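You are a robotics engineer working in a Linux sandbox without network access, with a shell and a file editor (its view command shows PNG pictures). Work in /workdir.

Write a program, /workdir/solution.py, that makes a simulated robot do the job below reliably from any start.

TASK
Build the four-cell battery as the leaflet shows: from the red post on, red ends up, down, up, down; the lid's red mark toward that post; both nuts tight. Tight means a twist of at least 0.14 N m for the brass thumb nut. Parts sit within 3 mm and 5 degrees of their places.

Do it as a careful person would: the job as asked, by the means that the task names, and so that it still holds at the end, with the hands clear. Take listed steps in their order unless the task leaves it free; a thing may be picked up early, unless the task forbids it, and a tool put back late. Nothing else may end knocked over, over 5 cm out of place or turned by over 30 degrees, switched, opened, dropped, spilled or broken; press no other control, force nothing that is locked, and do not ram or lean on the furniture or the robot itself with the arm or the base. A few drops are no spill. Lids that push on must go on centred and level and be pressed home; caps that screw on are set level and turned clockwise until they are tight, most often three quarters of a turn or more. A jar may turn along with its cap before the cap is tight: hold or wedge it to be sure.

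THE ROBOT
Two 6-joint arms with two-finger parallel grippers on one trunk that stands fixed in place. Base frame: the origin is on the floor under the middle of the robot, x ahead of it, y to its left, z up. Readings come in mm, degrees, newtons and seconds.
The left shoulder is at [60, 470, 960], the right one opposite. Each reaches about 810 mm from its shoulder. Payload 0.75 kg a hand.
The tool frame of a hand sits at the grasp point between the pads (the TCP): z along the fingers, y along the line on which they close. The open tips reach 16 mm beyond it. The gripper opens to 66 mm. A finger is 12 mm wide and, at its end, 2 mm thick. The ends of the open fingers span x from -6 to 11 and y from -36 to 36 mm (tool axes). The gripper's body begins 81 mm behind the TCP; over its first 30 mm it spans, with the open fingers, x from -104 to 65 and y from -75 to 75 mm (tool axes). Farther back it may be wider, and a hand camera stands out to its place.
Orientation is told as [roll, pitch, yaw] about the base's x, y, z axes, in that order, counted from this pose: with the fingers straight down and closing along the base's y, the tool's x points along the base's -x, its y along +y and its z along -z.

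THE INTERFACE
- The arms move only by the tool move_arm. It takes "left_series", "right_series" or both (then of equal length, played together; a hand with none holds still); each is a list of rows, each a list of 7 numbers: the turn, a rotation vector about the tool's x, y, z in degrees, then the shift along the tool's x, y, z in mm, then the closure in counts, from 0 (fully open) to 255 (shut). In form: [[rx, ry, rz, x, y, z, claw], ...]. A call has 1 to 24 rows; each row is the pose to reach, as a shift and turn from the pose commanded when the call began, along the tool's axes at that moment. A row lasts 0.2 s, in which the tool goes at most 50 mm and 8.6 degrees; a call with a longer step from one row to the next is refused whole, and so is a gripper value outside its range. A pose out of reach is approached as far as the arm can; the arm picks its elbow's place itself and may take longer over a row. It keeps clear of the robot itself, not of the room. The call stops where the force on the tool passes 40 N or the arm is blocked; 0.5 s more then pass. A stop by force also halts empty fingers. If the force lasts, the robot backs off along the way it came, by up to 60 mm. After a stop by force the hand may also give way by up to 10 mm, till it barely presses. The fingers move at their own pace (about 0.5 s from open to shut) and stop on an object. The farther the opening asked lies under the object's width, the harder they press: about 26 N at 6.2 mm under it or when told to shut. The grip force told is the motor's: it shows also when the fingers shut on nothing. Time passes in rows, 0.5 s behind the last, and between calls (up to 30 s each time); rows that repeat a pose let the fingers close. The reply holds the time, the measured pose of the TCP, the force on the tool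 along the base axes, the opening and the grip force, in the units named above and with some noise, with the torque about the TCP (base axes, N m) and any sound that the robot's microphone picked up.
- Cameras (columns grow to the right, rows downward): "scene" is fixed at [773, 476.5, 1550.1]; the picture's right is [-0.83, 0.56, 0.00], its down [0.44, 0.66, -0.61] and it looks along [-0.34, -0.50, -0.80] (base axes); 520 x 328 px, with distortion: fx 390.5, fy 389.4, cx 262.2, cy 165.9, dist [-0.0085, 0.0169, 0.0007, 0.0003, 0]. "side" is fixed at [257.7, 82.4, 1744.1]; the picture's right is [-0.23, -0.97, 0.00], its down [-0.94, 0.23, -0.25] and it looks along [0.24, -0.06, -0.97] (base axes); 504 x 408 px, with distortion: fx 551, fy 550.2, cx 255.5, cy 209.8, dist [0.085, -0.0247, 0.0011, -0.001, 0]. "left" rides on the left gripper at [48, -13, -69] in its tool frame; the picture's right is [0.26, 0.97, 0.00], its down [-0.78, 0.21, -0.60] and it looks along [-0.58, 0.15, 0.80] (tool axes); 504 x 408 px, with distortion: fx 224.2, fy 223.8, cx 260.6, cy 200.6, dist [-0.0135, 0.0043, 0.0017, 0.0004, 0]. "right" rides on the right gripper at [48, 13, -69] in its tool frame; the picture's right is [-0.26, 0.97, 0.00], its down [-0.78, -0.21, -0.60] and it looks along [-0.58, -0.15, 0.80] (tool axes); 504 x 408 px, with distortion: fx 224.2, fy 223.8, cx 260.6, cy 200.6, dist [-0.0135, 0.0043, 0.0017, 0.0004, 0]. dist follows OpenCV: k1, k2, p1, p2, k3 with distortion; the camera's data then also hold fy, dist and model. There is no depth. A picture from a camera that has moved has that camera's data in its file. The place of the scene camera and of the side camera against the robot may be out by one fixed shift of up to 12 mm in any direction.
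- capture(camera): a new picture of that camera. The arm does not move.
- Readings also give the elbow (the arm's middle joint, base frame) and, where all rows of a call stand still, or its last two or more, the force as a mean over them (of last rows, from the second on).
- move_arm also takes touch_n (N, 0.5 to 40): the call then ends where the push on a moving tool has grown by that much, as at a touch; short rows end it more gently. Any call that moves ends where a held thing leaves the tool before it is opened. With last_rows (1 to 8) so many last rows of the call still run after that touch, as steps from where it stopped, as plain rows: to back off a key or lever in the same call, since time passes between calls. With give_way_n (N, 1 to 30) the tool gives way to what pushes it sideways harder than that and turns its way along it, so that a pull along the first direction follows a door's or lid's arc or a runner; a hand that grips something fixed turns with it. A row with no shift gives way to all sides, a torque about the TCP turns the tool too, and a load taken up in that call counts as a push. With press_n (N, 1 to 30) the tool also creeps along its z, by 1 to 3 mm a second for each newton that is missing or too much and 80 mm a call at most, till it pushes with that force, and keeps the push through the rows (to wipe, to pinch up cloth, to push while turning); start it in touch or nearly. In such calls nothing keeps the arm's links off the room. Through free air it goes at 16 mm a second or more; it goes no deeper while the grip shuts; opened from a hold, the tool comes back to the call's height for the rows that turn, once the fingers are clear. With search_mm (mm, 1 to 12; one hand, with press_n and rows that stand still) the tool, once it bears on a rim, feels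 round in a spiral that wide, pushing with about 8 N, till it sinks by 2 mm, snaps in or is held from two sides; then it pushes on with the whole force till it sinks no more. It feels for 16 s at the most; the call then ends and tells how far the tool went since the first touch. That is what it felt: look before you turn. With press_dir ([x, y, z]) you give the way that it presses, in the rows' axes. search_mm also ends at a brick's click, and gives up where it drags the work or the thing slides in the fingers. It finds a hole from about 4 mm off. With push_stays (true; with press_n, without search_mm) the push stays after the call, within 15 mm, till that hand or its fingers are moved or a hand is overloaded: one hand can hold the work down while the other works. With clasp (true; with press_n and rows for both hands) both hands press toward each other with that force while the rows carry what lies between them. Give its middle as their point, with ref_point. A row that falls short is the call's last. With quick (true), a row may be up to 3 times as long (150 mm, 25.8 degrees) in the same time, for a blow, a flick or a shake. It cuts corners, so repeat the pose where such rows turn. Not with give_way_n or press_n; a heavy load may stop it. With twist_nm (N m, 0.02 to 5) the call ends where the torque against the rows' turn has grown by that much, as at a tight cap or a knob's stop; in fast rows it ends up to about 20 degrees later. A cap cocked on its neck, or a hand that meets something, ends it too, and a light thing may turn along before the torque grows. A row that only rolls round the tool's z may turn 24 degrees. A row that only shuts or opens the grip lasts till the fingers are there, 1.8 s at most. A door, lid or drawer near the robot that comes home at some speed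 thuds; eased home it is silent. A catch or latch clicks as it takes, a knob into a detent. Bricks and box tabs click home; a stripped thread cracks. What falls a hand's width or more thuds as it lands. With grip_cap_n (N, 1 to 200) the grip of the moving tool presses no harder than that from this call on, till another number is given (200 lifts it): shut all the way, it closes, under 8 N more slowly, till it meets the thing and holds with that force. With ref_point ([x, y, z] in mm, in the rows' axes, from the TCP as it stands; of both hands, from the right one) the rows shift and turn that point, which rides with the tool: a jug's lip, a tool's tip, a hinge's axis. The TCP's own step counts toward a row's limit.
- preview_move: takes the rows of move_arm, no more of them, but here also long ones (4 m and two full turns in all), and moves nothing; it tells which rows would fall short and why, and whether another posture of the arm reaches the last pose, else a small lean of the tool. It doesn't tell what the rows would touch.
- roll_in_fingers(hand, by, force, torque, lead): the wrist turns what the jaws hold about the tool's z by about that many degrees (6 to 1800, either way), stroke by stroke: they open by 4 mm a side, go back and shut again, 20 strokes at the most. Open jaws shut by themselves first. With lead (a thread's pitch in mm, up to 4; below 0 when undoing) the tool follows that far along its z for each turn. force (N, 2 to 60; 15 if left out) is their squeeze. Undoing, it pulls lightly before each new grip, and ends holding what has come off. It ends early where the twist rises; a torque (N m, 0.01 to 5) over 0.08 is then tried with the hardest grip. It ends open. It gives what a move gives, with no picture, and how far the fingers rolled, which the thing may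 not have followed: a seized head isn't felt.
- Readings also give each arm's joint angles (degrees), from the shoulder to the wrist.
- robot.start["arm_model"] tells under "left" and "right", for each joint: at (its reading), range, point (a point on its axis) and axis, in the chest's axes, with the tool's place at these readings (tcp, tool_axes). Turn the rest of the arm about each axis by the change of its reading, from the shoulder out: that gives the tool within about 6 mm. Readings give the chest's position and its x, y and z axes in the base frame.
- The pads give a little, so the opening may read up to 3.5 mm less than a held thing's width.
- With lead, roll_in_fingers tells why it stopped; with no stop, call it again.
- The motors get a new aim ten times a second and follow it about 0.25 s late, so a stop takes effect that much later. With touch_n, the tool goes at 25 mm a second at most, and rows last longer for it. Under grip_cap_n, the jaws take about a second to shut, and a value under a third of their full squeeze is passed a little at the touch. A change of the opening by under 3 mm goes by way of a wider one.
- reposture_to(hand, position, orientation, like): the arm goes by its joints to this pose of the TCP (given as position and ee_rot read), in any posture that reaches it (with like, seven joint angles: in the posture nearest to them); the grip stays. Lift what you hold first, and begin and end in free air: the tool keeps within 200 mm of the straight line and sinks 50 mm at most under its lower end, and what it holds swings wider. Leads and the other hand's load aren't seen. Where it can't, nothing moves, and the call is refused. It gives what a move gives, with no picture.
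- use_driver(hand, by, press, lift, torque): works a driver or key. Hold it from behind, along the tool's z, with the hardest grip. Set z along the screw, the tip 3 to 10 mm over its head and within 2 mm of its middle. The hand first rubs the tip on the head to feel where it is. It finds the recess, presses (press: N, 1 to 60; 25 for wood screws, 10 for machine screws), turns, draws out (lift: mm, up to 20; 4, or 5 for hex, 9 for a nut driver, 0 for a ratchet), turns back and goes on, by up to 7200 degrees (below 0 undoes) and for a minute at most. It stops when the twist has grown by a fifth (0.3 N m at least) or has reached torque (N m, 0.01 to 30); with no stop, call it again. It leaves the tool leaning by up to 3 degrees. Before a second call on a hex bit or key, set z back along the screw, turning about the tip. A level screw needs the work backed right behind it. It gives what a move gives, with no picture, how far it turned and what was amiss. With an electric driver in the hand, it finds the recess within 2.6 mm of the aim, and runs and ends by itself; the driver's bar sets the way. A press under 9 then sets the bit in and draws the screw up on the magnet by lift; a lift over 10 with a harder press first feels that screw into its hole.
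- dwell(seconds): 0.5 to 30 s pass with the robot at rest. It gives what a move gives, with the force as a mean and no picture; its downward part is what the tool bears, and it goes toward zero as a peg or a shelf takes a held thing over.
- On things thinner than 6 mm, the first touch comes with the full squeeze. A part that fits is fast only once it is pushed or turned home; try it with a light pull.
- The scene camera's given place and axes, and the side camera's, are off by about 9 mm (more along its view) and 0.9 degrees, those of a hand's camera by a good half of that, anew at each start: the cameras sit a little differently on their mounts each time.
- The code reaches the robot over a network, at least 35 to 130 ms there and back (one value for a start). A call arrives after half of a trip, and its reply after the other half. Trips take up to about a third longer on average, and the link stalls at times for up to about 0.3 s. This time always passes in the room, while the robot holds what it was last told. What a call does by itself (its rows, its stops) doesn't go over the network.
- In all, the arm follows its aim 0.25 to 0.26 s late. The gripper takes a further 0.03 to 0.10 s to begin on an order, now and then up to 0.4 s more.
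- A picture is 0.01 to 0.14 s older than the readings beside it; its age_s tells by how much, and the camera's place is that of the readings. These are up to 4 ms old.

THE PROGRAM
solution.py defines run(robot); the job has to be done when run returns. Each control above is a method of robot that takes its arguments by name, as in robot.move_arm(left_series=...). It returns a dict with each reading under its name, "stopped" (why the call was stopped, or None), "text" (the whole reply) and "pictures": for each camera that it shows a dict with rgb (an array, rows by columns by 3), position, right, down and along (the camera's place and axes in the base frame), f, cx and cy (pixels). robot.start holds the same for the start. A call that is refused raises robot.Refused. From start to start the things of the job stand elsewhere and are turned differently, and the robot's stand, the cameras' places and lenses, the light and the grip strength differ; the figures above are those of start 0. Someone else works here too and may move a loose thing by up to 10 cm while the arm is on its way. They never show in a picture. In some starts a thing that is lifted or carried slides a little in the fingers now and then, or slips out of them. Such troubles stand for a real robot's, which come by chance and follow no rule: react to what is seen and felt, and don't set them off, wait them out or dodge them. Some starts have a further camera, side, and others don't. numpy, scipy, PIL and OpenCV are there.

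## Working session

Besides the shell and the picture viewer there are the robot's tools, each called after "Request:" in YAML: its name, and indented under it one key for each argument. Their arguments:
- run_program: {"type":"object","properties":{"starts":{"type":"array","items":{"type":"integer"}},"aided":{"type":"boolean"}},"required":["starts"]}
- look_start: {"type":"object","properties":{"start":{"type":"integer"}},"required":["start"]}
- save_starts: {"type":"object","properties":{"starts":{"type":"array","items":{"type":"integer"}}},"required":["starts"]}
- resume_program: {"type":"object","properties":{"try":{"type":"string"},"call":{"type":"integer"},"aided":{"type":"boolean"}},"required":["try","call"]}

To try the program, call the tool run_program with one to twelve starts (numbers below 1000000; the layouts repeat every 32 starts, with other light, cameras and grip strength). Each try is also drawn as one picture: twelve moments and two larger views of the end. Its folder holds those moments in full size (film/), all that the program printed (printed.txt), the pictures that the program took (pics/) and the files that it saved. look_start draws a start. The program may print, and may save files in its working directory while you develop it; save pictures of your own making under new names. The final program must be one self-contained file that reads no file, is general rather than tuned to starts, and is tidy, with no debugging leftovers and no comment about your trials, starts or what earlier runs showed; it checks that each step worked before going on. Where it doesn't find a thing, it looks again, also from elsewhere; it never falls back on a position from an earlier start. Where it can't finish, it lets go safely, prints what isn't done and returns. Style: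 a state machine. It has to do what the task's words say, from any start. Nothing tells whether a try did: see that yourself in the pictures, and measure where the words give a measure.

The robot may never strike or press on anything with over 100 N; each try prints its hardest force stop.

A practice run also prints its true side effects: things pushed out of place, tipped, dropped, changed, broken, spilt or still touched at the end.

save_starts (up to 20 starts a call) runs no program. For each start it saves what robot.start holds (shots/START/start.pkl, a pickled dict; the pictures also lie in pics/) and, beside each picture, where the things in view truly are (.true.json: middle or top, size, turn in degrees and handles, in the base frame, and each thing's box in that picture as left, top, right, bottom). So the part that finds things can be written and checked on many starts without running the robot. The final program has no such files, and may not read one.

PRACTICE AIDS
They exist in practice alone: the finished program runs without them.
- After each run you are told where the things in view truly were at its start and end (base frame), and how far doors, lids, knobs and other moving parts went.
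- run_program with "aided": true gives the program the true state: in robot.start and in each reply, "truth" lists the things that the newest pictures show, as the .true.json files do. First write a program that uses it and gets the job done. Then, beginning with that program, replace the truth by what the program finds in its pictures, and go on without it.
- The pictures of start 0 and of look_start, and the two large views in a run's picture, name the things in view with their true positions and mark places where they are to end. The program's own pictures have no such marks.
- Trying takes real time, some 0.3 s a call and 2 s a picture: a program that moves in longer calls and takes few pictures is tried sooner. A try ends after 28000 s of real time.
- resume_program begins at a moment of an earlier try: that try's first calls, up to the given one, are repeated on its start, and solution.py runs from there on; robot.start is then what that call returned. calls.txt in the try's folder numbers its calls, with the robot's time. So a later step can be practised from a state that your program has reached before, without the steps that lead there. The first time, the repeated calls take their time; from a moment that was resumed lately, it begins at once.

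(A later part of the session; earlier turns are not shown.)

```bash
cd /workdir; cat src/f_plan.py
```

```text
# ----------------------------------------------------------------------------
# Planning: how to hold a part, where two hands meet, and the ways between.
# ----------------------------------------------------------------------------
BACK_OFF = 45.0
TAKE_GAP, LEAVE_GAP = 12.0, 7.0
WAY_MARGIN = 16.0


def backed(tool, distance=BACK_OFF):
    return tool @ pose(-distance * Z)


def raised(T, height):
    return pose(height * Z) @ T


def crowding(gap, least):
    """The cost of passing this close to something."""
    return 3.0 * np.exp(-(gap - least) / 1.5) if gap > least else np.inf


class Site:
    """A pose of a part at which a hand is to take it or leave it, with what stands about."""

    def __init__(self, kind, T, obstacles, gap, rise, least):
        self.kind, self.T, self.rise, self.least = kind, T, rise, least
        self.opening = kind.width + gap
        self.obstacles, self.itself = Cluster(obstacles), Cluster([kind.body.at(T)])

    def strains(self, arm, grips):
        """For each grip and each like turn of the part: the tool's pose and the arm's strain."""
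        tools = self.T @ self.kind.turns @ grips[:, None]
        stations = (tools, raised(tools, self.rise), backed(tools))
        return tools, np.max([strain(arm.joints(T)) for T in stations], axis=0)

    def cost(self, arm, tool):
        hand = hand_cluster(arm.side, self.opening)
        cost = crowding(hand.clearance(tool, self.obstacles, 8), self.least)
        if cost < np.inf and hand.clearance(tool, self.itself, 2) > 1:
            others = (backed(tool, 15), backed(tool, 30), backed(tool), raised(tool, self.rise / 2))
            gap = min([hand.clearance(T, self.obstacles, 8) for T in others]
                      + [hand_cluster(arm.side, self.kind.width).clearance(tool, self.obstacles, 8)])
            return max(cost, crowding(gap, self.least))
        return np.inf

    def best(self, arm, grip, bound=np.inf):
        """The cost and the tool's pose of the best way to be here with this grip."""
        tools, strains = (a[0] for a in self.strains(arm, grip[None]))
        best = (np.inf, None)
        for k in np.argsort(strains):
            if strains[k] >= min(best[0], bound):
                break
            cost = strains[k] + self.cost(arm, tools[k])
            if cost < best[0]:
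                best = (cost, tools[k])
        return best


def ranked(arm, sites, count):
    """The best unlike grips that suit all the sites, as (cost, grip, the tool's pose at the first site)."""
    def alike(a, b):
        return norm(apply(a, PINCH) - apply(b, PINCH)) + 40 * norm(a[:3, :3] - b[:3, :3]) < 21

    kind = sites[0].kind
    bounds = kind.flaws + sum(site.strains(arm, kind.grips)[1].min(1) for site in sites)
    found = []
    for k in np.argsort(bounds):
        grip, limit = kind.grips[k], found[-1][0] if len(found) == count else 20.0
        if bounds[k] >= limit:
            break
        limit = min([limit] + [option[0] - 0.1 for option in found if alike(option[1], grip)])
        cost, tools = kind.flaws[k], []
        for site in sites:
            if max(cost, bounds[k]) < limit:
                extra, tool = site.best(arm, grip, limit - cost)
                cost, tools = cost + extra, tools + [tool]
        if len(tools) == len(sites) and cost < limit:
            found = [option for option in found if not alike(option[1], grip)] + [(cost, grip, tools[0])]
            found = sorted(found, key=lambda option: option[0])[:count]
    return found


ATTITUDES = Rotation.random(1500, random_state=1).as_matrix()


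def meeting(kind, giver, given, taker, taken, obstacles):
    """Where the giver best holds out a part for the taker: (cost, the giver's pose, the taker's grip)."""
    holding = hand_cluster(giver.side, kind.width + LEAVE_GAP)
    taking = hand_cluster(taker.side, kind.width + TAKE_GAP)
    spots = np.array([(x, y, z) for x in (-50, -90) for y in (-130, 0, 130) for z in (80, 120, 170)], float)
    risks = (spots[:, 2] - 80) / 60 + (-50 - spots[:, 0]) / 30
    parts = pose(spots[:, None], np.broadcast_to(ATTITUDES, (len(spots), *ATTITUDES.shape)))
    costs = risks[:, None] + np.maximum(*(strain(giver.joints(T)) for T in (parts @ given, backed(parts @ given))))
    parts, costs = parts[costs < 5], costs[costs < 5]
    best = (np.inf, None, None)
    for grip in kind.turns[::4 if kind.round else 1] @ taken:
        ways = [inv(backed(given, a)) @ backed(grip, b) for a, b in ((0, 0), (0, 20), (20, 0))]
        apart = crowding(min(taking.clearance(T, holding, 14) for T in ways) / 2, 2.5)
        if apart == np.inf:
            continue
        totals = apart + costs + np.maximum(*(strain(taker.joints(T)) for T in (parts @ grip, backed(parts @ grip))))
        for k in np.argsort(totals)[:60]:
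            if totals[k] >= best[0]:
                break
            tests = [(holding, parts[k] @ given), (taking, parts[k] @ grip), (kind.cluster, parts[k]),
                     (holding, backed(parts[k] @ given)), (taking, backed(parts[k] @ grip))]
            if all(cluster.clearance(T, obstacles, WAY_MARGIN) >= WAY_MARGIN for cluster, T in tests):
                best = (totals[k], parts[k] @ given, grip)
    return best


def resting_spots(kind, obstacles):
    """Poses in which a part would lie flat and free, on the board or on the table before it."""
    things, spots = Cluster([body for body in obstacles if body not in (TABLE, BOARD)] + [FRAME]), []
    for x, y, tilt in itertools.product((-107, -62, -25, 20), range(-245, 246, 35), kind.tilts):
        low, high = (-125, -89) if x < -85 else (-82, 62)
        for yaw in range(0, 360, 360 if kind.round and tilt != 90 else 30):
            T = settled(kind, about(2, yaw) @ about(0, tilt), np.array([x, y, 0.0]), np.array([x, y, 500.0]))
            points = apply(T, kind.body.points)
            if low < points[:, 0].min() and points[:, 0].max() < high and np.abs(points[:, 1]).max() < 288:
                spots += [T] if kind.cluster.clearance(T, things, 18) >= 18 else []
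    return spots


class Course:
    """The ways to bring a part to a site: in one hand, passed to the other and perhaps back, or laid down between."""

    PASSING = 3.0

    def __init__(self, arms, leave, obstacles):
        self.arms, self.leave, self.kind = arms, leave, leave.kind
        self.bodies, self.obstacles, self.random = obstacles, Cluster(obstacles), np.random.default_rng()
        self.finals = {arm: ranked(arm, [leave], 6) for arm in arms}

    def onward(self, arm, grip, passes, bound=np.inf):
        """The cost from this grip on, and the next passing as (the giver's pose, the taker's grip)."""
        taker = self.arms[arm is self.arms[0]]
        best = (self.leave.best(arm, grip, bound)[0], None)
        options = [option[:2] for option in self.finals[taker]] if passes else []
        if passes > 1:
            between = np.argsort(self.kind.flaws + self.random.uniform(0, 3, len(self.kind.flaws)))
            options += [(None, self.kind.grips[k]) for k in between[:24]]
        for rest, taken in options:
            if rest is None and best[0] < np.inf:
                break
            if self.PASSING + (rest or 0) + 1 < min(best[0], bound):
                cost, held_out, taken = meeting(self.kind, arm, grip, taker, taken, self.obstacles)
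                if cost < np.inf:
                    cost += self.PASSING + (self.onward(taker, taken, 1)[0] if rest is None else rest)
                    best = min(best, (cost, (held_out, taken)), key=lambda option: option[0])
        return best

    def resting(self, arm, grip):
        """Where best to lay the part down from this grip, to take it anew: (cost, the tool's pose)."""
        kind, best = self.kind, (np.inf, None)
        spots = resting_spots(kind, self.bodies)
        strains = np.array([strain(arm.joints(T @ kind.turns[::4 if kind.round else 1] @ grip)).min() for T in spots])
        tried = 0
        for k in np.argsort(strains + self.random.uniform(0, 2, len(spots)))[:np.isfinite(strains).sum()]:
            site = Site(kind, spots[k], self.bodies, TAKE_GAP, 25, 0.3)
            cost, tool = site.best(arm, grip, 6.0)
            if tool is not None:
                tried += 1
                cost += min([20.0] + [option[0] for taker in self.arms for option in ranked(taker, [site, self.leave], 1)])
                best = min(best, (cost, tool), key=lambda option: option[0])
            if best[0] < 3 + tried / 3 or tried > 30:
                break
        return best

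    def start(self, take):
        """The arm that best takes the part up and its tool's pose there, or None."""
        best = (np.inf, None)
        for arm in self.arms:
            for cost, _, tool in ranked(arm, [take, self.leave], 1) if self.finals[arm] else []:
                best = min(best, (cost, (arm, tool)), key=lambda option: option[0])
        least = min([option[0] for options in self.finals.values() for option in options], default=np.inf)
        if least + self.PASSING + 1 < best[0]:
            options = sorted(((option, arm) for arm in self.arms for option in ranked(arm, [take], 10)),
                             key=lambda pair: pair[0][0])
            for passes in (1, 2):
                for (cost, grip, tool), arm in options:
                    if cost + least + passes * self.PASSING + 2 < best[0] and (passes == 1 or best[1] is None):
                        cost += self.onward(arm, grip, passes, best[0] - cost)[0]
                        best = min(best, (cost, (arm, tool)), key=lambda option: option[0])
            for (cost, grip, tool), arm in options[:6] if best[1] is None else []:
                if best[0] > 20:
                    best = min(best, (cost + self.resting(arm, grip)[0], (arm, tool)), key=lambda option: option[0])
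        return best[1]


def span(arm, a, b):
    """About how far the hand's outer points travel between two postures."""
    step = difference(forward(arm.side, a), forward(arm.side, b))
    return norm(step[:3]) + 2.0 * norm(step[3:]) + 0.5 * np.abs(b - a).max()


class Router:
    """Ways on which a hand with its load keeps clear of the obstacles, and above whatever lies about."""

    SHIFTS = [(0, 0, 0), (0, 0, 18), (-18, 0, 8), (18, 0, 8), (0, 18, 8), (0, -18, 8), (0, 0, 40), (-25, 0, 30),
              (0, 0, 75), (-35, 0, 75), (-20, 0, 120), (-70, 0, 180)]
    LOWEST = 34.0

    def __init__(self, arm, load, obstacles):
        self.arm, self.load, self.obstacles = arm, Cluster(load), Cluster(obstacles)

    def gap(self, q):
        return self.load.clearance(self.arm.tool(q), self.obstacles, WAY_MARGIN)

    def free(self, q):
        return apply(self.arm.tool(q), self.load.points)[:, 2].min() > self.LOWEST and self.gap(q) > WAY_MARGIN - 1.5

    def moved(self, q, shift):
        return np.clip(self.arm.joints(pose(shift) @ self.arm.tool(q)), JOINT_LOW, JOINT_HIGH) if any(shift) else q

    def between(self, a, b, step):
        return (a + (b - a) * share for share in np.linspace(0, 1, int(span(self.arm, a, b) / step) + 2)[1:])

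    def exits(self, q):
        """Free postures, the nearest first, to which the way from q gets no tighter than it is there."""
        room, back = min(self.gap(q), 12.0) - 1.0, -self.arm.tool(q)[:3, 2]
        for shift in sorted(self.SHIFTS + [25 * back, 60 * back], key=norm):
            out = self.moved(q, shift)
            if self.free(out) and all(self.gap(step) > room for step in self.between(q, out, 10)):
                yield out

    def way(self, start, goal):
        """The postures at the corners of a way."""
        outs, ins = list(self.exits(start)), list(self.exits(goal))
        ways = [[start, a, b, goal] for a in outs for b in ins]
        ways += [[start, a, self.moved((a + b) / 2, shift), b, goal]
                 for a in outs[::4] for b in ins[::4] for shift in self.SHIFTS[-4:] + [(-160, 0, 100)]]
        for way in sorted(ways, key=lambda way: sum(span(self.arm, a, b) for a, b in zip(way, way[1:]))):
            if all(self.free(q) for a, b in zip(way[1:], way[2:-1]) for q in self.between(a, b, 14)):
                return way
        raise Trouble(f"the {self.arm.side} arm has no free way")


def paced(arm, way, pace):
    """Rows along a way: they gather speed, and slow down toward each corner."""
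    rows = []
    for a, b in zip(way, way[1:]):
        if a is not b:
            count = int(span(arm, a, b) / pace) + 3
            share = np.arange(1, count + 1) / count
            rows += list(a + (b - a) * (0.5 * share + 0.25 * (1 - np.cos(np.pi * share)))[:, None])
    return rows


def vantages(arm, target, distance, elevation, azimuth):
    """Costs and tool poses from which the hand's camera has the target in the clear, the best first."""
    grid = np.meshgrid(np.arange(0, 360, 15), np.arange(15, 86, 10), np.arange(0, 360, 20), (1.0, 1.25, 1.6))
    around, up, roll, stretch = (a.ravel() for a in grid)
    looking = about(2, around) @ about(1, -90 - up) @ about(2, roll)
    eyes = target - looking[..., 2] * (distance * stretch)[:, None]
    tools = pose(eyes, looking @ about(0, -24)) @ inv(arm.calibration.mount(arm.side))
    q = arm.joints(tools)
    costs = strain(q) + ((up - elevation) / 20) ** 2 + 3 * (stretch - 1) + np.abs(q - arm.q).max(1) / 200
    costs += (wrap(around - azimuth) / 45) ** 2
    order = np.argsort(costs)[:np.isfinite(costs).sum()]
    return zip(costs[order], tools[order])
```

```bash
cd /workdir; cat src/f_spot.py src/g_work.py
```

```text
# ----------------------------------------------------------------------------
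# Finding: a picture is redrawn as from above and searched for a thing's top
# view; each sighting is then fitted, and judged against the picture itself.
# ----------------------------------------------------------------------------
GRAIN = 2.0


def lattice(x, y, z):
    xs, ys = np.meshgrid(np.arange(x[0], x[1] + 0.1, GRAIN), np.arange(y[0], y[1] + 0.1, GRAIN), indexing="ij")
    return np.dstack([xs, ys, np.full_like(xs, z)])


class Pattern:
    """The tints that a thing shows from high above on a plain ground, in each of its looks and attitudes."""

    def __init__(self, looks, attitudes, level):
        self.attitudes, self.level, self.templates = [], level, []
        eye = np.array([0.0, 0.0, 3000.0])
        for look, R in itertools.product(looks, attitudes):
            reach = GRAIN * np.ceil((np.abs(look.points @ R.T).max(0) + 7) / GRAIN)
            points = lattice((-reach[0], reach[0]), (-reach[1], reach[1]), 0.0)
            colour = trace([look.at(pose(R=R)), TABLE.at(pose(-50 * Z))], eye, unit(points - eye).reshape(-1, 3))[1]
            self.templates.append(cv2.GaussianBlur(tint(colour).reshape(points.shape), (0, 0), 0.8))
            self.attitudes.append(R)

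    def sightings(self, view, area, hiders, count):
        """The poses in the area, the likeliest first, at which the picture seems to have the thing."""
        points = lattice(*area, self.level)
        uv = view.project(points)
        depth = trace(hiders, view.eye, unit(points - view.eye).reshape(-1, 3))[0].reshape(points.shape[:2])
        shown = view.within(uv) & (depth > norm(points - view.eye, axis=-1))
        if not shown.any():
            return []
        tints, scores, found = sample(view.tints, uv), [], []
        tints[~shown] = np.median(tints[shown], axis=0)
        for template in self.templates:
            across, along = (size // 2 for size in template.shape[:2])
            padded = cv2.copyMakeBorder(tints, across, across, along, along, cv2.BORDER_REPLICATE)
            scores.append(cv2.matchTemplate(padded, template, cv2.TM_CCOEFF_NORMED))
        best, score = np.argmax(scores, axis=0), np.max(scores, axis=0) * shown
        for _ in range(count):
            peak = np.unravel_index(score.argmax(), score.shape)
            if score[peak] > 0.3:
                found.append(pose(points[peak], self.attitudes[best[peak]]))
            score[norm(points - points[peak], axis=-1) < 16] = 0
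        return found


BENCH_PATTERN = Pattern([Body(FRAME.solids + HOLDER.solids)], about(2, np.arange(-20, 21, 5)), 10.0)
PATTERNS = {CELL: Pattern(CELL.looks, about(2, np.arange(0, 360, 10)) @ about(0, 90), 10.0),
            LID: Pattern(LID.looks, about(2, np.arange(0, 360, 5)), 12.0),
            SPACER: Pattern(SPACER.looks, about(2, np.arange(0, 180, 5)), 5.0),
            NUT: Pattern(NUT.looks, [np.eye(3), *about(2, np.arange(0, 360, 30)) @ about(0, 90)], 4.0)}
LEAST_MERIT = {CELL: 1.27, LID: 1.15, SPACER: 1.15, NUT: 0.9}
PARTS_AREA = ((-150, 190), (-420, 340))


def settled(kind, R, place, eye):
    """The pose in this attitude, on the ray through a place, at which the part lies on the board or the table."""
    ray, lowest = (place - eye) / (place - eye)[2], (kind.body.points @ R[2]).min()
    on_board, on_table = (pose(place + ray * (ground - lowest - place[2]), R) for ground in (0.0, TABLE_TOP))
    return on_board if (BOARD.planes[0] @ (*on_board[:2, 3], -1, 1)).max() < 0 else on_table


def levelled(kind, T, eye):
    """The part's pose laid flat on the ground, if that is about how it lies."""
    axis, points = T[:3, 2], kind.body.points
    level = np.sign(axis[2]) * Z if abs(axis[2]) > 0.7 else axis * (1, 1, 0)
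    flat = settled(kind, swing(axis, level) @ T[:3, :3], T[:3, 3], eye)
    return flat if np.abs(apply(flat, points) - apply(T, points))[:, 2].max() < 2.5 else T


def overlap(a, b):
    """Whether two bodies cover much the same ground."""
    outlines = [cv2.convexHull(apply(body.T, body.points)[:, :2].astype(np.float32)) for body in (a, b)]
    return cv2.intersectConvexConvex(*outlines)[0] > 0.15 * min(map(cv2.contourArea, outlines))


def likeness(view, body, others):
    """How the picture correlates with what the body adds to the scene, or None if it shows too little of it."""
    uv, scale = view.project(apply(body.T, body.points)), view.focal[0] / norm(body.place - view.eye)
    within = view.within(uv).mean()
    if within < 0.6:
        return None
    step = max(1, round(scale))
    low, high = np.maximum(uv.min(0) - 4 * scale - 1, 0), np.minimum(uv.max(0) + 4 * scale + 1, view.size - 1)
    grid = np.dstack(np.meshgrid(*(np.arange(int(a), b, step) for a, b in zip(low, high))))
    (depth, colour, _), (behind, ground, owner) = (
        [a.reshape(*grid.shape[:2], -1) for a in view.trace(bodies, grid.reshape(-1, 2))]
        for bodies in ([body], view.hands + others))
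    shown = depth < behind + 3
    if within * shown.sum() <= 0.6 * np.isfinite(depth).sum():
        return None
    width = 2 * round(3 * scale / step) + 1
    near = cv2.dilate(shown.astype(np.uint8), np.ones((width, width))) > 0
    near &= (shown | ~np.isin(owner, range(len(view.hands))))[..., 0]
    bare, drawn = (cv2.GaussianBlur(tint(a), (0, 0), 0.8 / step)[near] for a in (ground, np.where(shown, colour, ground)))
    bare, drawn, seen = ((a - a.mean(0)).ravel() for a in (bare, drawn, sample(view.tints, grid[near])))
    drawn, seen = (a - bare * (a @ bare) / (bare @ bare + 0.002 * len(bare)) for a in (drawn, seen))
    return float(unit(drawn) @ unit(seen) * np.clip((drawn @ seen) / (drawn @ drawn + 1e-9) / 0.55, 0, 1))


def fitted(kind, T, view, others, covariance):
    """The best fit of a part to a picture in any of its looks, and that look."""
    fits = [(view.fit([look.at(T)], others, T[:3, 3], covariance), look) for look in kind.looks]
    return max(fits, key=lambda pair: pair[0].share)


def appraise(kind, T, views, others, covariance):
    """Fit a part's pose to pictures: how well those that show it bear it out (None if none does), and the pose."""
    merits = []
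    for view in views:
        fit, look = fitted(kind, T, view, others + view.hands, covariance)
        if fit.share > 0.25:
            T, covariance = fit.move @ T, fit.covariance + spread(2.5, 2.5, 2, 0.5, 0.5, 0.5)
        like = likeness(view, look.at(T), others)
        merits += [] if like is None else [like + 0.7 * fit.share]
    return (np.mean(merits) if merits else None), T


def nut_guesses(place, eye, others):
    """Poses in which a nut may lie here, each with the doubt about its tilt and a handicap."""
    props = Cluster([body for body in others if body not in (TABLE, BOARD)] + [FRAME])
    at_edge = abs((BOARD.planes[0, 2:] @ (*place, 1)).max()) < 18
    tilts = [(0, 1, 0.0), (180, 1, 0.0), (90, 9, 0.03)]
    if at_edge or NUT.cluster.clearance(pose(place), props, 5) < 5:
        tilts += [(22, 9, 0.05), (50, 9, 0.05), (155, 9, 0.12)]
    return [(settled(NUT, about(2, azimuth) @ about(1, tilt), place, eye), doubt, handicap)
            for tilt, doubt, handicap in tilts for azimuth in range(0, 360, 45 if tilt % 180 else 360)]


def lying_doubt(place, eye, tilt):
    """The covariance of a lying part's pose, as first seen from the eye."""
    ray = np.r_[(place - eye) / (place - eye)[2], 0, 0, 0]
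    return spread(2.5, 2.5, 0.5, tilt, tilt, max(tilt, 4)) + 2.5 ** 2 * np.outer(ray, ray)


# ----------------------------------------------------------------------------
# The workplace: what is known of it, and the moves and looks that all steps use.
# ----------------------------------------------------------------------------
class Part:
    """A loose part: it lies at a pose, or an arm holds it with a grip."""

    def __init__(self, kind, T, merit=0.0):
        self.kind, self.lying, self.merit, self.arm, self.grip = kind, T, merit, None, None

    @property
    def T(self):
        return self.arm.T @ inv(self.grip) if self.arm else self.lying

    @T.setter
    def T(self, T):
        self.lying = T
        if self.arm:
            self.grip = inv(T) @ self.arm.T

    @property
    def place(self):
        return self.T[:3, 3]

    @property
    def body(self):
        return self.kind.body.at(self.T)

    def pass_to(self, arm):
        T, self.arm = self.T, arm
        self.T = T

    def like(self, goal):
        """Of the poses that are as good as the goal, the nearest."""
        T = self.T
        if self.kind.round:
            return pose(goal[:3, 3], swing(T[:3, 2], goal[:3, 2]) @ T[:3, :3])
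        return min(goal @ self.kind.turns, key=lambda like: norm(difference(like, T)))


class Workplace:
    def __init__(self, robot):
        self.robot, self.calibration, self.readings = robot, Calibration(), dict(robot.start)
        self.arms = [Arm(robot, side, self.calibration, self.readings) for side in SIDES]
        self.holder, self.parts, self.seated = HOLDER.at(np.eye(4)), [], {}

    def other(self, arm):
        return self.arms[arm is self.arms[0]]

    def shoulder(self, arm):
        return apply(inv(self.calibration.bench()), SHOULDERS[arm.side])

    def nearest(self, place):
        return sorted(self.arms, key=lambda arm: norm(self.shoulder(arm) - place))

    def bodies(self, *without):
        """The scenery, the parts and the hands."""
        return ([body for body in SCENERY + [self.holder] if body not in without]
                + [part.body for part in self.parts if part not in without]
                + [arm.hand().at(arm.T) for arm in self.arms if arm not in without])

    def load(self, arm):
        return [part for part in self.parts if part.arm is arm]

    def router(self, arm):
        held = self.load(arm)
        load = [arm.hand()] + [part.kind.body.at(inv(part.grip)) for part in held]
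        return Router(arm, load, self.bodies(arm, *held))

    def travel(self, arm, T, short=False):
        """Go to a pose by a free way, or stop short of it where the way gets tight."""
        way = self.router(arm).way(arm.q, np.clip(arm.joints(T), JOINT_LOW, JOINT_HIGH))
        way = way[:-1] if short else way
        arm.follow(paced(arm, way, 40.0 if self.load(arm) else 55.0) or way[-1:])
        if np.abs(way[-1] - arm.q).max() > 4:
            raise Trouble(f"the {arm.side} arm did not get where it should")

    def park(self, arm):
        outward = np.sign(SHOULDERS[arm.side][1])
        rest = inverse(arm.side, pose((330, 300 * outward, 1010), about(2, -30 * outward) @ DOWN))
        if np.abs(rest - arm.q).max() > 5:
            self.travel(arm, arm.tool(rest))

    def withdraw(self, arm):
        """Get the hand out of a tight place, straight back if it is empty and straight up if not."""
        if not self.load(arm):
            arm.open_to(min(arm.opening + 10, FULL_OPENING) if arm.claw == 255 else FULL_OPENING * (1 - arm.claw / 255))
        for _ in range(5):
            if not self.router(arm).free(arm.q):
                arm.follow(arm.line(raised(arm.T, 20) if self.load(arm) else raised(backed(arm.T, 20), 6), 4.0))

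    def picture(self, camera):
        return View(self.robot.capture(camera=camera)["pictures"][camera])

    def seek_bench(self, view):
        """The pose at which the picture has the bench, if it shows it anywhere."""
        hands, best = [arm.hand().at(arm.T) for arm in self.arms], (0.45, None)
        for T in BENCH_PATTERN.sightings(view, ((-240, 240), (-340, 340)), hands, 3):
            T = raised(T, -10)
            fit = view.fit([HOLDER.at(T), BOARD.at(T)], [TABLE.at(T), LEAFLET.at(T)] + hands, T[:3, 3],
                           spread(5, 5, 5, 1.8, 1.8, 2.5))
            if fit.share > best[0] and fit.count > 40:
                best = (fit.share, fit.move @ T)
        return best[1]

    def place_bench(self, camera):
        """Place the bench roughly by this camera as it is told; tells whether its picture shows the bench."""
        view, bench = self.picture(camera), self.calibration.bench()
        view.T = inv(bench) @ view.told
        T = self.seek_bench(view)
        if T is not None:
            self.calibration.state[Calibration.BENCH] = [*(bench @ T)[:3, 3], heading((bench @ T)[:3, 0])]
        return T is not None

    def look(self, arm, afresh=False):
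        """A picture from this hand, with its camera placed by the holder and the board."""
        view, q, marks = self.picture(arm.side), arm.q, [self.holder, BOARD]
        self.calibration.forget_play(arm.side)
        view.T = self.calibration.camera(arm.side, q)
        fit = self.calibration.observe(view, lambda state: self.calibration.camera(arm.side, q, state), marks,
                                       self.bodies(*marks), arm.T[:3, 3], guess=self.seek_bench(view) if afresh else None)
        view.share, view.hands = fit.share, [arm.hand().at(arm.T) for arm in self.arms]
        return view

    def learn_mount(self, arm, view):
        """Place the camera on its hand by the finger tips that it sees."""
        backdrop = Body([box("table", (-900, 900), (-900, 900), (100, 110))])
        self.calibration.observe(copy.copy(view), lambda state: self.calibration.mount(arm.side, state),
                                 [arm.hand()], [backdrop], PINCH, least=0.25)

    def loose(self, kind=None):
        return [part for part in self.parts
                if kind in (None, part.kind) and not part.arm and part not in self.seated.values()]

    def note(self, view):
        """Bring the loose parts up to date: drop those that the picture refutes, and add those that it shows."""
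        finds = self.loose()
        self.parts = [part for part in self.parts if part not in finds]
        fixed = self.bodies(*self.arms)
        for part in list(finds):
            others = fixed + [other.body for other in finds if other is not part]
            merit = appraise(part.kind, part.T, [view], others, spread(4, 4, 3, 4, 4, 4))[0]
            if merit is not None and merit < LEAST_MERIT[part.kind] - 0.45 and norm(part.place - view.eye) < 330:
                finds.remove(part)
        hiders = [body for body in fixed if body not in (TABLE, BOARD, CHOCKS)] + view.hands
        for kind in {seat.kind for seat in SEATS if seat not in self.seated}:
            for T in PATTERNS[kind].sightings(view, PARTS_AREA, hiders, 8 if kind.round else 5):
                T = settled(kind, T[:3, :3], T[:3, 3], view.eye)
                merit, T = appraise(kind, T, [view], fixed, lying_doubt(T[:3, 3], view.eye, 6))
                if merit is not None and merit > LEAST_MERIT[kind]:
                    finds.append(Part(kind, levelled(kind, T, view.eye), merit + 40 / norm(T[:3, 3] - view.eye)))
        for part in sorted(finds, key=lambda part: (part.kind is NUT, -part.merit)):
            if not any(overlap(part.body, body) for body in [FRAME] + [other.body for other in self.loose()]):
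                self.parts.append(part)

    def successor(self, part):
        """The loose part that has taken this one's place in the list, or else this one, put back."""
        for other in self.loose(part.kind):
            if overlap(part.body, other.body):
                return other
        self.parts.append(part)
        return part

    def examine(self, part, views, seat):
        """Settle how a loose part lies, on the ground or over its seat; tells whether the pictures show it."""
        kind, others, best = part.kind, self.bodies(part, *self.arms), (LEAST_MERIT[part.kind] - 0.15, None)
        guesses = [(part.T, 5, 0.0)]
        if overlap(part.body, FRAME):
            guesses += [(part.like(self.holder.T @ raised(seat.T, h)), 3, 0.0) for h in (0, seat.rest, *seat.catches)]
        elif kind is NUT:
            guesses = nut_guesses(part.place, views[0].eye, others)
        for T, tilt, handicap in guesses:
            merit, T = appraise(kind, T, views, others, lying_doubt(T[:3, 3], views[0].eye, tilt))
            if merit is not None and merit - handicap > best[0]:
                best = (merit - handicap, levelled(kind, T, views[-1].eye))
        if best[1] is not None:
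            part.T = best[1]
        return best[1] is not None

    def refind(self, part):
        """Find a part that may have slid or swung in the fingers."""
        arm, view, others = part.arm, self.look(part.arm), self.bodies(part)
        pinch, closing, best = apply(arm.T, PINCH), arm.T[:3, 1], (12, part.T)
        for swung in (0, 12, -12, 25, -25, 45, -45):
            T = turn(swung * closing, pinch) @ part.T
            fit = fitted(part.kind, T, view, others, spread(4, 4, 4, 5, 5, 5))[0]
            if fit.share > 0.35 and fit.count * fit.share > best[0]:
                best = (fit.count * fit.share, fit.move @ T)
        part.T = best[1]

    def refit(self, part, view, covariance, least=0.35):
        """Correct the part's pose from a picture; gives the fit if the picture bears it out."""
        fit = fitted(part.kind, part.T, view, self.bodies(part), covariance)[0]
        if fit.share > least:
            part.T = fit.move @ part.T
            return fit
        return None

    def refit_holder(self, view):
        """The holder has some play in its frame, and takes along what is seated on it."""
        play = spread(0.5, 0.5, 0.01, 0.01, 0.01, 0.25)
        pack = [self.holder] + [part.body for part in self.seated.values()]
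        fit = view.fit(pack, self.bodies(self.holder, *self.seated.values()), np.zeros(3), play, np.eye(4))
        if fit.share > 0.4:
            for thing in [self.holder, *self.seated.values()]:
                thing.T = fit.move @ thing.T

    def measure(self, part, arms):
        """Find the part against the holder in pictures from these hands; tells whether they show it."""
        covariance, seen = spread(2, 2, 2, 3, 3, 3), False
        for arm in arms:
            view = self.look(arm)
            self.refit_holder(view)
            fit = self.refit(part, view, covariance)
            if fit:
                covariance, seen = fit.covariance + view.covariance + spread(*[0.15] * 6), True
        return seen

    def watch(self, arm, points, distance, elevation, aside=0.0, later=(), margin=24.0):
        """Bring the hand's camera to where it sees these points; tells whether there is such a place.

        The wish is to look from the shoulder's direction, turned aside by so many degrees.
        """
        azimuth = heading(self.shoulder(arm) - points.mean(0)) + aside
        bodies, hand = self.bodies(arm) + list(later), arm.hand()
        obstacles, cluster, lens = Cluster(bodies), Cluster([hand]), View(self.robot.start["pictures"][arm.side])
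        best = (20.0, None)
        for cost, tool in vantages(arm, points.mean(0), distance, elevation, azimuth):
            if cost >= best[0]:
                break
            if cluster.clearance(tool, obstacles, margin) >= margin:
                lens.T = tool @ self.calibration.mount(arm.side)
                uv = lens.project(points)
                depth = lens.trace([hand.at(tool)] + bodies, uv)[0]
                seen = (lens.within(uv, 12) & (depth > norm(points - lens.eye, axis=1) - 8)).mean()
                if seen > 0.3:
                    best = min(best, (cost + 12 * (1 - seen), tool), key=lambda option: option[0])
        if best[1] is not None:
            self.travel(arm, best[1])
        return best[1] is not None
```

```bash
cd /workdir; cat src/i_hands.py src/j_job.py
```

```text
# ----------------------------------------------------------------------------
# Handling: taking a part, passing it on, and setting it into its seat.
# ----------------------------------------------------------------------------
def holding(arm, kind):
    return -3.5 < arm.opening - kind.width < 1.5


def close_on(arm, part):
    """Shut the fingers and check that they have the part's width between them."""
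    arm.open_to(0, grip_cap_n=200)
    if not holding(arm, part.kind):
        raise Trouble(f"the fingers closed to {arm.opening} mm, not on the {part.kind.name}")
    part.pass_to(arm)


def approach(work, arm, part, grip, gap=TAKE_GAP):
    """Bring the open fingers round the part, looking at it on the way."""
    arm.open_to(part.kind.width + gap)
    work.travel(arm, backed(part.T @ grip))
    doubt = spread(2, 2, 2, 2, 2, 2) if part.arm else spread(3, 3, 1.3, 1.5, 1.5, 2)
    for distance in (22.0, 0.0):
        if not work.refit(part, work.look(arm), doubt):
            raise Trouble(f"the {part.kind.name} is not where it was seen")
        arm.glide(backed(part.T @ grip, distance), within=1.2)
        doubt = doubt / 4


def pick(work, arm, part, tool):
    approach(work, arm, part, inv(part.T) @ tool)
    close_on(arm, part)
    arm.glide(raised(arm.T, 25), within=4)
    work.measure(part, [arm])


def let_go(arm, part, gap):
    """Open the fingers and draw them off the part."""
    tool = arm.T
    if part.arm is arm:
        part.pass_to(None)
    arm.open_to(part.kind.width + gap)
    arm.glide(tool, within=1.5)
    arm.glide(backed(tool, 20), 4.0)
    arm.glide(backed(tool), 8.0)


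def hand_over(work, part, held_out, taken):
    giver, taker = part.arm, work.other(part.arm)
    work.park(taker)
    work.travel(giver, held_out)
    work.measure(part, [giver])
    approach(work, taker, part, taken)
    close_on(taker, part)
    let_go(giver, part, LEAVE_GAP)
    work.park(giver)
    work.measure(part, [taker])


def lay_down(work, part, course):
    """Lay the held part on a free spot from which its course is good."""
    arm, tool = part.arm, course.resting(part.arm, part.grip)[1]
    if tool is None:
        raise Trouble(f"there is no place to lay the {part.kind.name} down")
    spot = tool @ inv(part.grip)
    work.park(work.other(arm))
    work.travel(arm, raised(tool, 25))
    work.measure(part, [arm])
    arm.glide(raised(spot, 6) @ part.grip, 4.0, within=2.0)
    for _ in range(4):
        if part.place[2] > spot[2, 3] + 0.5:
            arm.follow(arm.line(raised(spot, -1.5) @ part.grip, 1.75), free=False, sinking=True)
    let_go(arm, part, TAKE_GAP)


def rub(part, middle, radius):
    """Bear lightly on what the part has caught on, and weave about this pose so that it drops in."""
    arm, beat = part.arm, np.arange(1, 17)
    swell = radius * np.minimum(1, np.minimum(beat, 16 - beat) / 2)
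    across, along, twist = (swell * np.sin(2 * np.pi * beat / period + radius * 5) for period in (5.6, 9.0, 7.0))
    twist *= 0 if part.kind.round else 0.5
    outward = arm.outward
    tools = [motion(np.r_[a * np.cross(Z, outward) + b * outward, c * Z], middle[:3, 3]) @ middle @ part.grip
             for a, b, c in zip(across, along, twist)]
    arm.follow(arm.joints(np.array(tools)), free=False, push=arm.give(part.place, -(0.5 + radius / 3) * Z))


def lower(part, goal, rest):
    """Lower the part to this height over the goal; tells whether it got there."""
    arm, radii, lowest = part.arm, [1.0, 1.5, 1.2, 2.0, 1.5, 2.5], rest + 0.8

    def height():
        return part.place[2] - goal[2, 3]

    for _ in range(20):
        before = height()
        wanted = max(lowest, before - 6.0)
        arm.follow(arm.line(raised(goal, wanted) @ part.grip, 1.75), free=False, sinking=True)
        if height() < rest + 2.5 or before - 1.5 < height() < 6:
            return True
        if wanted == lowest > rest - 3:
            lowest -= 2.0
        elif height() > before - 1.5:
            if not radii:
                break
            rub(part, raised(goal, height() - 2.0), radii.pop(0))
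    return False


def insert(work, part, seat, leave):
    """Set the held part into its seat; gives the arms whose cameras see it there."""
    arm, watcher = part.arm, work.other(part.arm)
    tool = leave.best(arm, part.grip)[1]
    if tool is None:
        raise Trouble(f"the {part.kind.name} cannot be set in as it is held")
    target, entry = tool @ inv(part.grip), seat.catches[0]
    work.park(watcher)
    work.travel(arm, raised(tool, entry + 12), short=True)
    watcher.open_to(FULL_OPENING)
    corners = apply(raised(target, entry), part.kind.body.points[::9])
    sideways = heading(arm.outward) + 90 * np.sign(arm.outward[1]) - heading(work.shoulder(watcher))
    later = [arm.hand().at(raised(tool, height)) for height in (0, entry)] + [arm.hand().at(backed(tool))]
    eyes = [arm, watcher] if work.watch(watcher, corners, 140, 35, sideways, later) else [arm]
    for _ in range(3):
        for above in (8.0, 4.5):
            if not work.measure(part, eyes):
                raise Trouble(f"the {part.kind.name} is not in the hand as it should be")
            goal = work.holder.T @ target
            arm.glide(raised(goal, entry + above) @ part.grip, 4.0, within=2.0)
        if lower(part, goal, seat.rest):
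            return eyes
        arm.glide(raised(arm.T, max(3.0, entry + 4 - part.place[2] + goal[2, 3])), 2.0)
    raise Trouble(f"the {seat.name} does not go in")


NUT_PITCH, NUT_SQUEEZE, BEARING_TWIST, TEST_TWIST = 0.8, 27.0, 0.12, 0.17


class Stroke:
    """The longest turn that a hand can give a nut about its post, from one azimuth down to another."""

    LONGEST, STEP, GAP = 180, 5, 10.0

    def __init__(self, arms, place, obstacles):
        obstacles, azimuths = Cluster(obstacles), np.arange(0, 360, self.STEP)
        best = -np.inf
        for arm, lean, side in itertools.product(arms, np.arange(0, 61, 2.5), (90, -90)):
            grip = pose(1.0 * Z, about(0, -lean) @ about(2, side) @ DOWN) @ pose(0.5 * Z - PINCH)
            tools = pose(place, about(2, azimuths)) @ grip
            q = arm.joints(tools)
            strains = strain(q)
            good = (strains < 1.3) & (q[:, 2] > 50) & (np.abs(q - np.roll(q, 1, 0)).max(1) < 25)
            if good.sum() * self.STEP <= best:
                continue
            hand = hand_cluster(arm.side, NUT.width + self.GAP)
            good[good] = [hand.clearance(T, obstacles, 3) >= 2 for T in tools[good]]
            for low in np.flatnonzero(good):
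                count = np.argmin(np.r_[np.roll(good, -low)[:self.LONGEST // self.STEP + 1], False])
                length = self.STEP * (count - 1)
                merit = length * (1 - 0.3 * np.roll(strains, -low)[:count].mean()) - 0.1 * lean
                if merit > max(best, 15):
                    best, self.arm, self.grip, self.low, self.high = merit, arm, grip, azimuths[low], azimuths[low] + length
        if best < 0:
            raise Trouble("no hand can turn the nut")
        self.place = place

    def tool(self, azimuth):
        return pose(self.place, about(2, azimuth)) @ self.grip

    def azimuth(self):
        middle = (self.low + self.high) / 2
        return middle + wrap(heading(self.arm.T[:3, 1]) - heading(self.tool(middle)[:3, 1]))

    def path(self, goal, step):
        start = self.azimuth()
        return self.tool(np.linspace(start, goal, int(abs(goal - start) / step) + 2)[1:])

    def regrip(self):
        """Open, go back to the beginning of the stroke, and shut again."""
        arm = self.arm
        arm.open_to(NUT.width + self.GAP)
        arm.follow(arm.joints(self.path(self.high, 7.0)))
        if norm(difference(arm.T, self.tool(self.high))[:3]) > 1.6:
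            arm.glide(self.tool(self.high), within=1.5)
        arm.open_to(0, grip_cap_n=NUT_SQUEEZE)
        if not holding(arm, NUT):
            raise Trouble(f"the fingers closed to {arm.opening} mm, not on the nut")

    def turn(self, degrees, step, **options):
        """Turn clockwise, within the stroke; gives how far, and whether the twist has stopped the hand."""
        arm, start = self.arm, self.azimuth()
        level = (arm.T @ inv(self.grip))[2, 3] - self.place[2]
        try:
            arm.follow(arm.joints(raised(self.path(max(self.low, start - degrees), step), level)), free=False,
                       push=arm.give(self.place, -1.2 * Z), **options)
        except Trouble:
            if "torque" not in (arm.readings["stopped"] or ""):
                raise
        return start - self.azimuth(), bool(arm.readings["stopped"])

    def run_down(self, most):
        """Spin the nut down by about so much at the most; gives how far, and whether it has come to bear."""
        total, stopped = 0.0, False
        while total < most and not stopped:
            self.regrip()
            turned, stopped = self.turn(self.LONGEST, 7.0, twist_nm=BEARING_TWIST)
            if turned < 10 and not stopped:
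                raise Trouble("the hand does not turn")
            total += turned
            self.place[2] = max(self.place[2] - NUT_PITCH * turned / 360, NUT_SEAT)
        return total, stopped

    def tighten(self):
        """Twist the nut by turns until the pads slip and to test it; tells whether it has stood two tests running."""
        passed = 0
        for _ in range(8):
            self.regrip()
            self.turn(35, 3.5)
            self.regrip()
            turned, stopped = self.turn(40, 3.5, twist_nm=TEST_TWIST)
            passed = passed + 1 if stopped and turned < 24 else 0
            if passed == 2:
                return True
        return False


# ----------------------------------------------------------------------------
# The job: each state does a step, checks it, and names the state that follows.
# ----------------------------------------------------------------------------
ZONES = [((-125, 60), (80, 300)), ((-125, 60), (-300, -80)), ((-125, -20), (-110, 110)), ((0, 150), (-350, -200)),
         ((30, 60), (-130, 130)), ((-125, -10), (-350, -170)), ((-125, -10), (150, 320))]
ASIDES = (0, 50, -50, 25, -25, 90, -90)


def patch(x, y, z=5.0):
    return np.array([(a, b, z) for a in np.linspace(*x, 4) for b in np.linspace(*y, 5)])


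class Job:
    MOST_TROUBLES, MOST_REGRASPS, MOST_SCREWINGS = 12, 6, 9

    def __init__(self, robot):
        self.work = Workplace(robot)
        self.calibrated, self.tight, self.faults = set(), set(), []
        self.part = self.course = self.screwing = None
        self.troubles = self.surveys = self.passings = self.jams = self.regrasps = self.screwings = 0

    def run(self):
        state = self.find_bench
        while state:
            try:
                state = state()
            except (Trouble, self.work.robot.Refused, np.linalg.LinAlgError) as trouble:
                print(f"{state.__name__}: {trouble}")
                self.troubles += 1
                following = self.recover if self.troubles <= self.MOST_TROUBLES else self.give_up
                state = {self.give_up: self.clear, self.clear: self.report}.get(state, following)

    @property
    def seat(self):
        """The first seat that is still empty."""
        return next((seat for seat in SEATS if seat not in self.work.seated), None)

    @property
    def aside(self):
        """After each trouble, things are looked at from another side."""
        return ASIDES[self.troubles % len(ASIDES)]

    def all_found(self):
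        wanted = [seat.kind for seat in SEATS]
        return all(sum(part.kind is kind for part in self.work.parts) >= wanted.count(kind) for kind in wanted)

    def miss(self, part, seat):
        return difference(part.like(self.work.holder.T @ seat.T), part.T)

    def sitting(self, part, seat):
        """Whether the part is in its seat; for a nut, whether it is on its post."""
        miss = self.miss(part, seat)
        if part.kind is NUT:
            return norm(miss[:2]) < 3.5 and -3 < miss[2] < 8.5 and norm(miss[3:]) < 15
        return norm(miss[:3]) < 2.5 and norm(miss[3:]) < 4

    def find_bench(self):
        """Find the bench roughly: in the fixed cameras, again with the hands out of their way, then from the hands."""
        work = self.work
        fixed = [camera for camera in ("scene", "side") if camera in work.robot.start["pictures"]]
        found = not self.troubles % 2 and any(work.place_bench(camera) for camera in fixed)
        for arm in work.arms:
            work.park(arm)
        found = found or any(work.place_bench(camera) for camera in reversed(fixed))
        for arm in work.arms:
            if not found and work.watch(arm, patch((-90, 90), (-150, 150)), 340, 60, self.aside, margin=110.0):
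                found = work.place_bench(arm.side)
                work.park(arm)
        if not found:
            raise Trouble("the cell holder is not to be seen")
        return self.calibrate

    def calibrate(self):
        """Each hand looks at the holder and at its own finger tips."""
        work, holder = self.work, patch((-22, 22), (-78, 78))
        for arm in [arm for arm in work.arms if arm not in self.calibrated]:
            arm.open_to(FULL_OPENING)
            work.watch(arm, holder, 240, 60, self.aside, margin=60.0)
            view = work.look(arm, afresh=True)
            if view.share < 0.4:
                raise Trouble(f"the {arm.side} hand does not see the holder")
            work.learn_mount(arm, view)
            for opening, aside in ((30, -35), (FULL_OPENING, 35)):
                arm.open_to(opening)
                work.watch(arm, holder, 165, 48, aside)
                view = work.look(arm)
                work.learn_mount(arm, view)
            work.note(view)
            work.park(arm)
            self.calibrated.add(arm)
        return self.survey

    def survey(self):
        """Look over the bench, zone by zone, until every part is accounted for."""
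        work, aside = self.work, ASIDES[self.surveys % len(ASIDES)]
        self.surveys += 1
        for count, points in enumerate(patch(*zone) for zone in ZONES):
            if count >= 2 and self.all_found():
                break
            arm = work.nearest(points.mean(0))[0] if abs(points[:, 1].mean()) > 50 else work.arms[self.surveys % 2]
            work.park(work.other(arm))
            arm.open_to(FULL_OPENING)
            if work.watch(arm, points, 195, 55, aside):
                work.note(work.look(arm))
        if not work.loose(self.seat.kind):
            raise Trouble(f"no loose {self.seat.kind.name} is to be seen")
        return self.inspect

    def inspect(self):
        """Look closely at the part that is next."""
        work, seat, views = self.work, self.seat, []
        part = min(work.loose(seat.kind), key=lambda part: norm(part.place - seat.T[:3, 3]))
        points, small = apply(part.T, part.kind.body.points[::7]), part.kind is NUT
        for arm, aside in itertools.product(work.nearest(part.place), (-40, 40) if small else (0,)):
            if len(views) < 1 + small:
                work.park(work.other(arm))
                arm.open_to(FULL_OPENING)
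                if work.watch(arm, points, 120 if small else 160, 45 if small else 55, aside + self.aside):
                    views.append(work.look(arm))
                    work.note(views[-1])
        self.part = part = work.successor(part)
        if not (views and work.examine(part, views, seat)):
            work.parts.remove(part)
            raise Trouble(f"the {part.kind.name} is not where it was seen")
        return self.book if self.sitting(part, seat) else self.take

    def take(self):
        work, seat, part = self.work, self.seat, self.part
        obstacles = work.bodies(part, *work.arms)
        leave = Site(part.kind, work.holder.T @ seat.T, obstacles, LEAVE_GAP, seat.catches[0] + 12, 1.0)
        self.course, self.passings, self.jams = Course(work.arms, leave, obstacles), 0, 0
        start = self.course.start(Site(part.kind, part.T, obstacles, TAKE_GAP, 25, 0.3))
        if start is None:
            raise Trouble(f"no hand can take the {part.kind.name} as it lies")
        work.park(work.other(start[0]))
        pick(work, start[0], part, start[1])
        return self.carry

    def carry(self):
        """Pass the part from hand to hand until it is held so that it can go in."""
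        cost, passing = self.course.onward(self.part.arm, self.part.grip, 2)
        if cost == np.inf or self.jams >= 2 or (passing and self.passings >= 5):
            return self.regrasp
        if passing:
            self.passings += 1
            hand_over(self.work, self.part, *passing)
            return self.carry
        return self.set_in

    def regrasp(self):
        lay_down(self.work, self.part, self.course)
        self.regrasps += 1
        return self.inspect if self.regrasps < self.MOST_REGRASPS else self.give_up

    def set_in(self):
        work, seat, part = self.work, self.seat, self.part
        self.jams += 1
        eyes = insert(work, part, seat, self.course.leave)
        let_go(part.arm, part, LEAVE_GAP)
        part.T = part.like(work.holder.T @ raised(seat.T, seat.rest))
        return self.book if work.measure(part, eyes) and self.sitting(part, seat) else self.inspect

    def book(self):
        """The part is seen in its seat."""
        seat, part = self.seat, self.part
        part.T = part.like(self.work.holder.T @ raised(seat.T, np.clip(self.miss(part, seat)[2], 0, seat.rest)))
        self.work.seated[seat] = part
        self.troubles = self.regrasps = 0
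        return self.proceed

    def proceed(self):
        self.screwing = next((seat for seat in reversed(self.work.seated)
                              if seat.kind is NUT and seat not in self.tight), None)
        if self.screwing:
            return self.screw_down if self.screwings < self.MOST_SCREWINGS else self.give_up
        if self.seat:
            return self.inspect if self.all_found() else self.survey
        return self.review

    def screw_down(self):
        """Run a nut down its post and tighten it. If it has moved, the other nut is to be tried again."""
        work, seat = self.work, self.screwing
        self.screwings += 1
        nut = work.seated[seat]
        stroke = Stroke(work.arms, nut.place.copy(), work.bodies(nut, *work.arms))
        work.park(work.other(stroke.arm))
        for _ in range(5):
            nut.T = pose(nut.place, about(2, stroke.high))
            approach(work, stroke.arm, nut, stroke.grip, stroke.GAP)
            stroke.place = nut.place.copy()
            turned, bearing = stroke.run_down(1200)
            tight = bearing and stroke.tighten()
            nut.T = pose(stroke.place)
            let_go(stroke.arm, nut, stroke.GAP)
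            if turned > 360:
                self.tight.clear()
            if not (work.measure(nut, [stroke.arm]) and self.sitting(nut, seat)):
                break
            if tight and self.miss(nut, seat)[2] < 2.0:
                self.tight.add(seat)
                return self.proceed
        raise Trouble(f"the {seat.name} is not seen to be tight")

    def review(self):
        """Look the whole pack over from both sides."""
        work, doubtful = self.work, set(SEATS)
        for arm, aside in itertools.product(work.arms, (25, -20)):
            if doubtful:
                work.park(work.other(arm))
                arm.open_to(FULL_OPENING)
                work.watch(arm, patch((-17, -17), (-70, 70), 50.0), 170, 25,
                           aside * np.sign(SHOULDERS[arm.side][1]))
                view = work.look(arm)
                work.refit_holder(view)
                for seat in list(doubtful):
                    part = copy.copy(work.seated[seat])
                    merit, part.T = appraise(part.kind, part.T, [view], work.bodies(work.seated[seat], *work.arms),
                                             spread(2, 2, 2, 2, 2, 2))
                    if merit is not None and merit > 0.7 * LEAST_MERIT[part.kind] and self.sitting(part, seat):
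                        doubtful.remove(seat)
        self.faults = [f"the {seat.name} is not seen to sit right" for seat in SEATS if seat in doubtful]
        return self.clear

    def recover(self):
        """Get the hands free, see what they hold, and go on from there."""
        work = self.work
        for part in [part for part in work.parts if part.arm and part.arm.opening < part.kind.width - 6]:
            part.pass_to(None)
            if not overlap(part.body, FRAME):
                work.parts.remove(part)
        if self.screwing:
            del work.seated[self.screwing]
            self.screwing = None
        for arm in sorted(work.arms, key=lambda arm: len(work.load(arm))):
            work.withdraw(arm)
            if not work.load(arm):
                work.park(arm)
        if len(self.calibrated) < 2:
            return self.calibrate if self.calibrated else self.find_bench
        if self.part in work.parts and self.part.arm:
            work.refind(self.part)
            return self.carry
        return self.proceed

    def give_up(self):
        if self.part and self.part.arm and holding(self.part.arm, self.part.kind):
            self.work.withdraw(self.part.arm)
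            lay_down(self.work, self.part, self.course)
        return self.clear

    def clear(self):
        for arm in self.work.arms:
            self.work.withdraw(arm)
            self.work.park(arm)
        return self.report

    def report(self):
        faults = ([f"the {seat.name} is not in place" for seat in SEATS if seat not in self.work.seated]
                  + [f"the {seat.name} is not tight" for seat in SEATS if seat.kind is NUT and seat not in self.tight]
                  + self.faults)
        print("Not done: " + "; ".join(faults) + "." if faults else "The battery is built and both nuts are tight.")


def run(robot):
    Job(robot).run()
```

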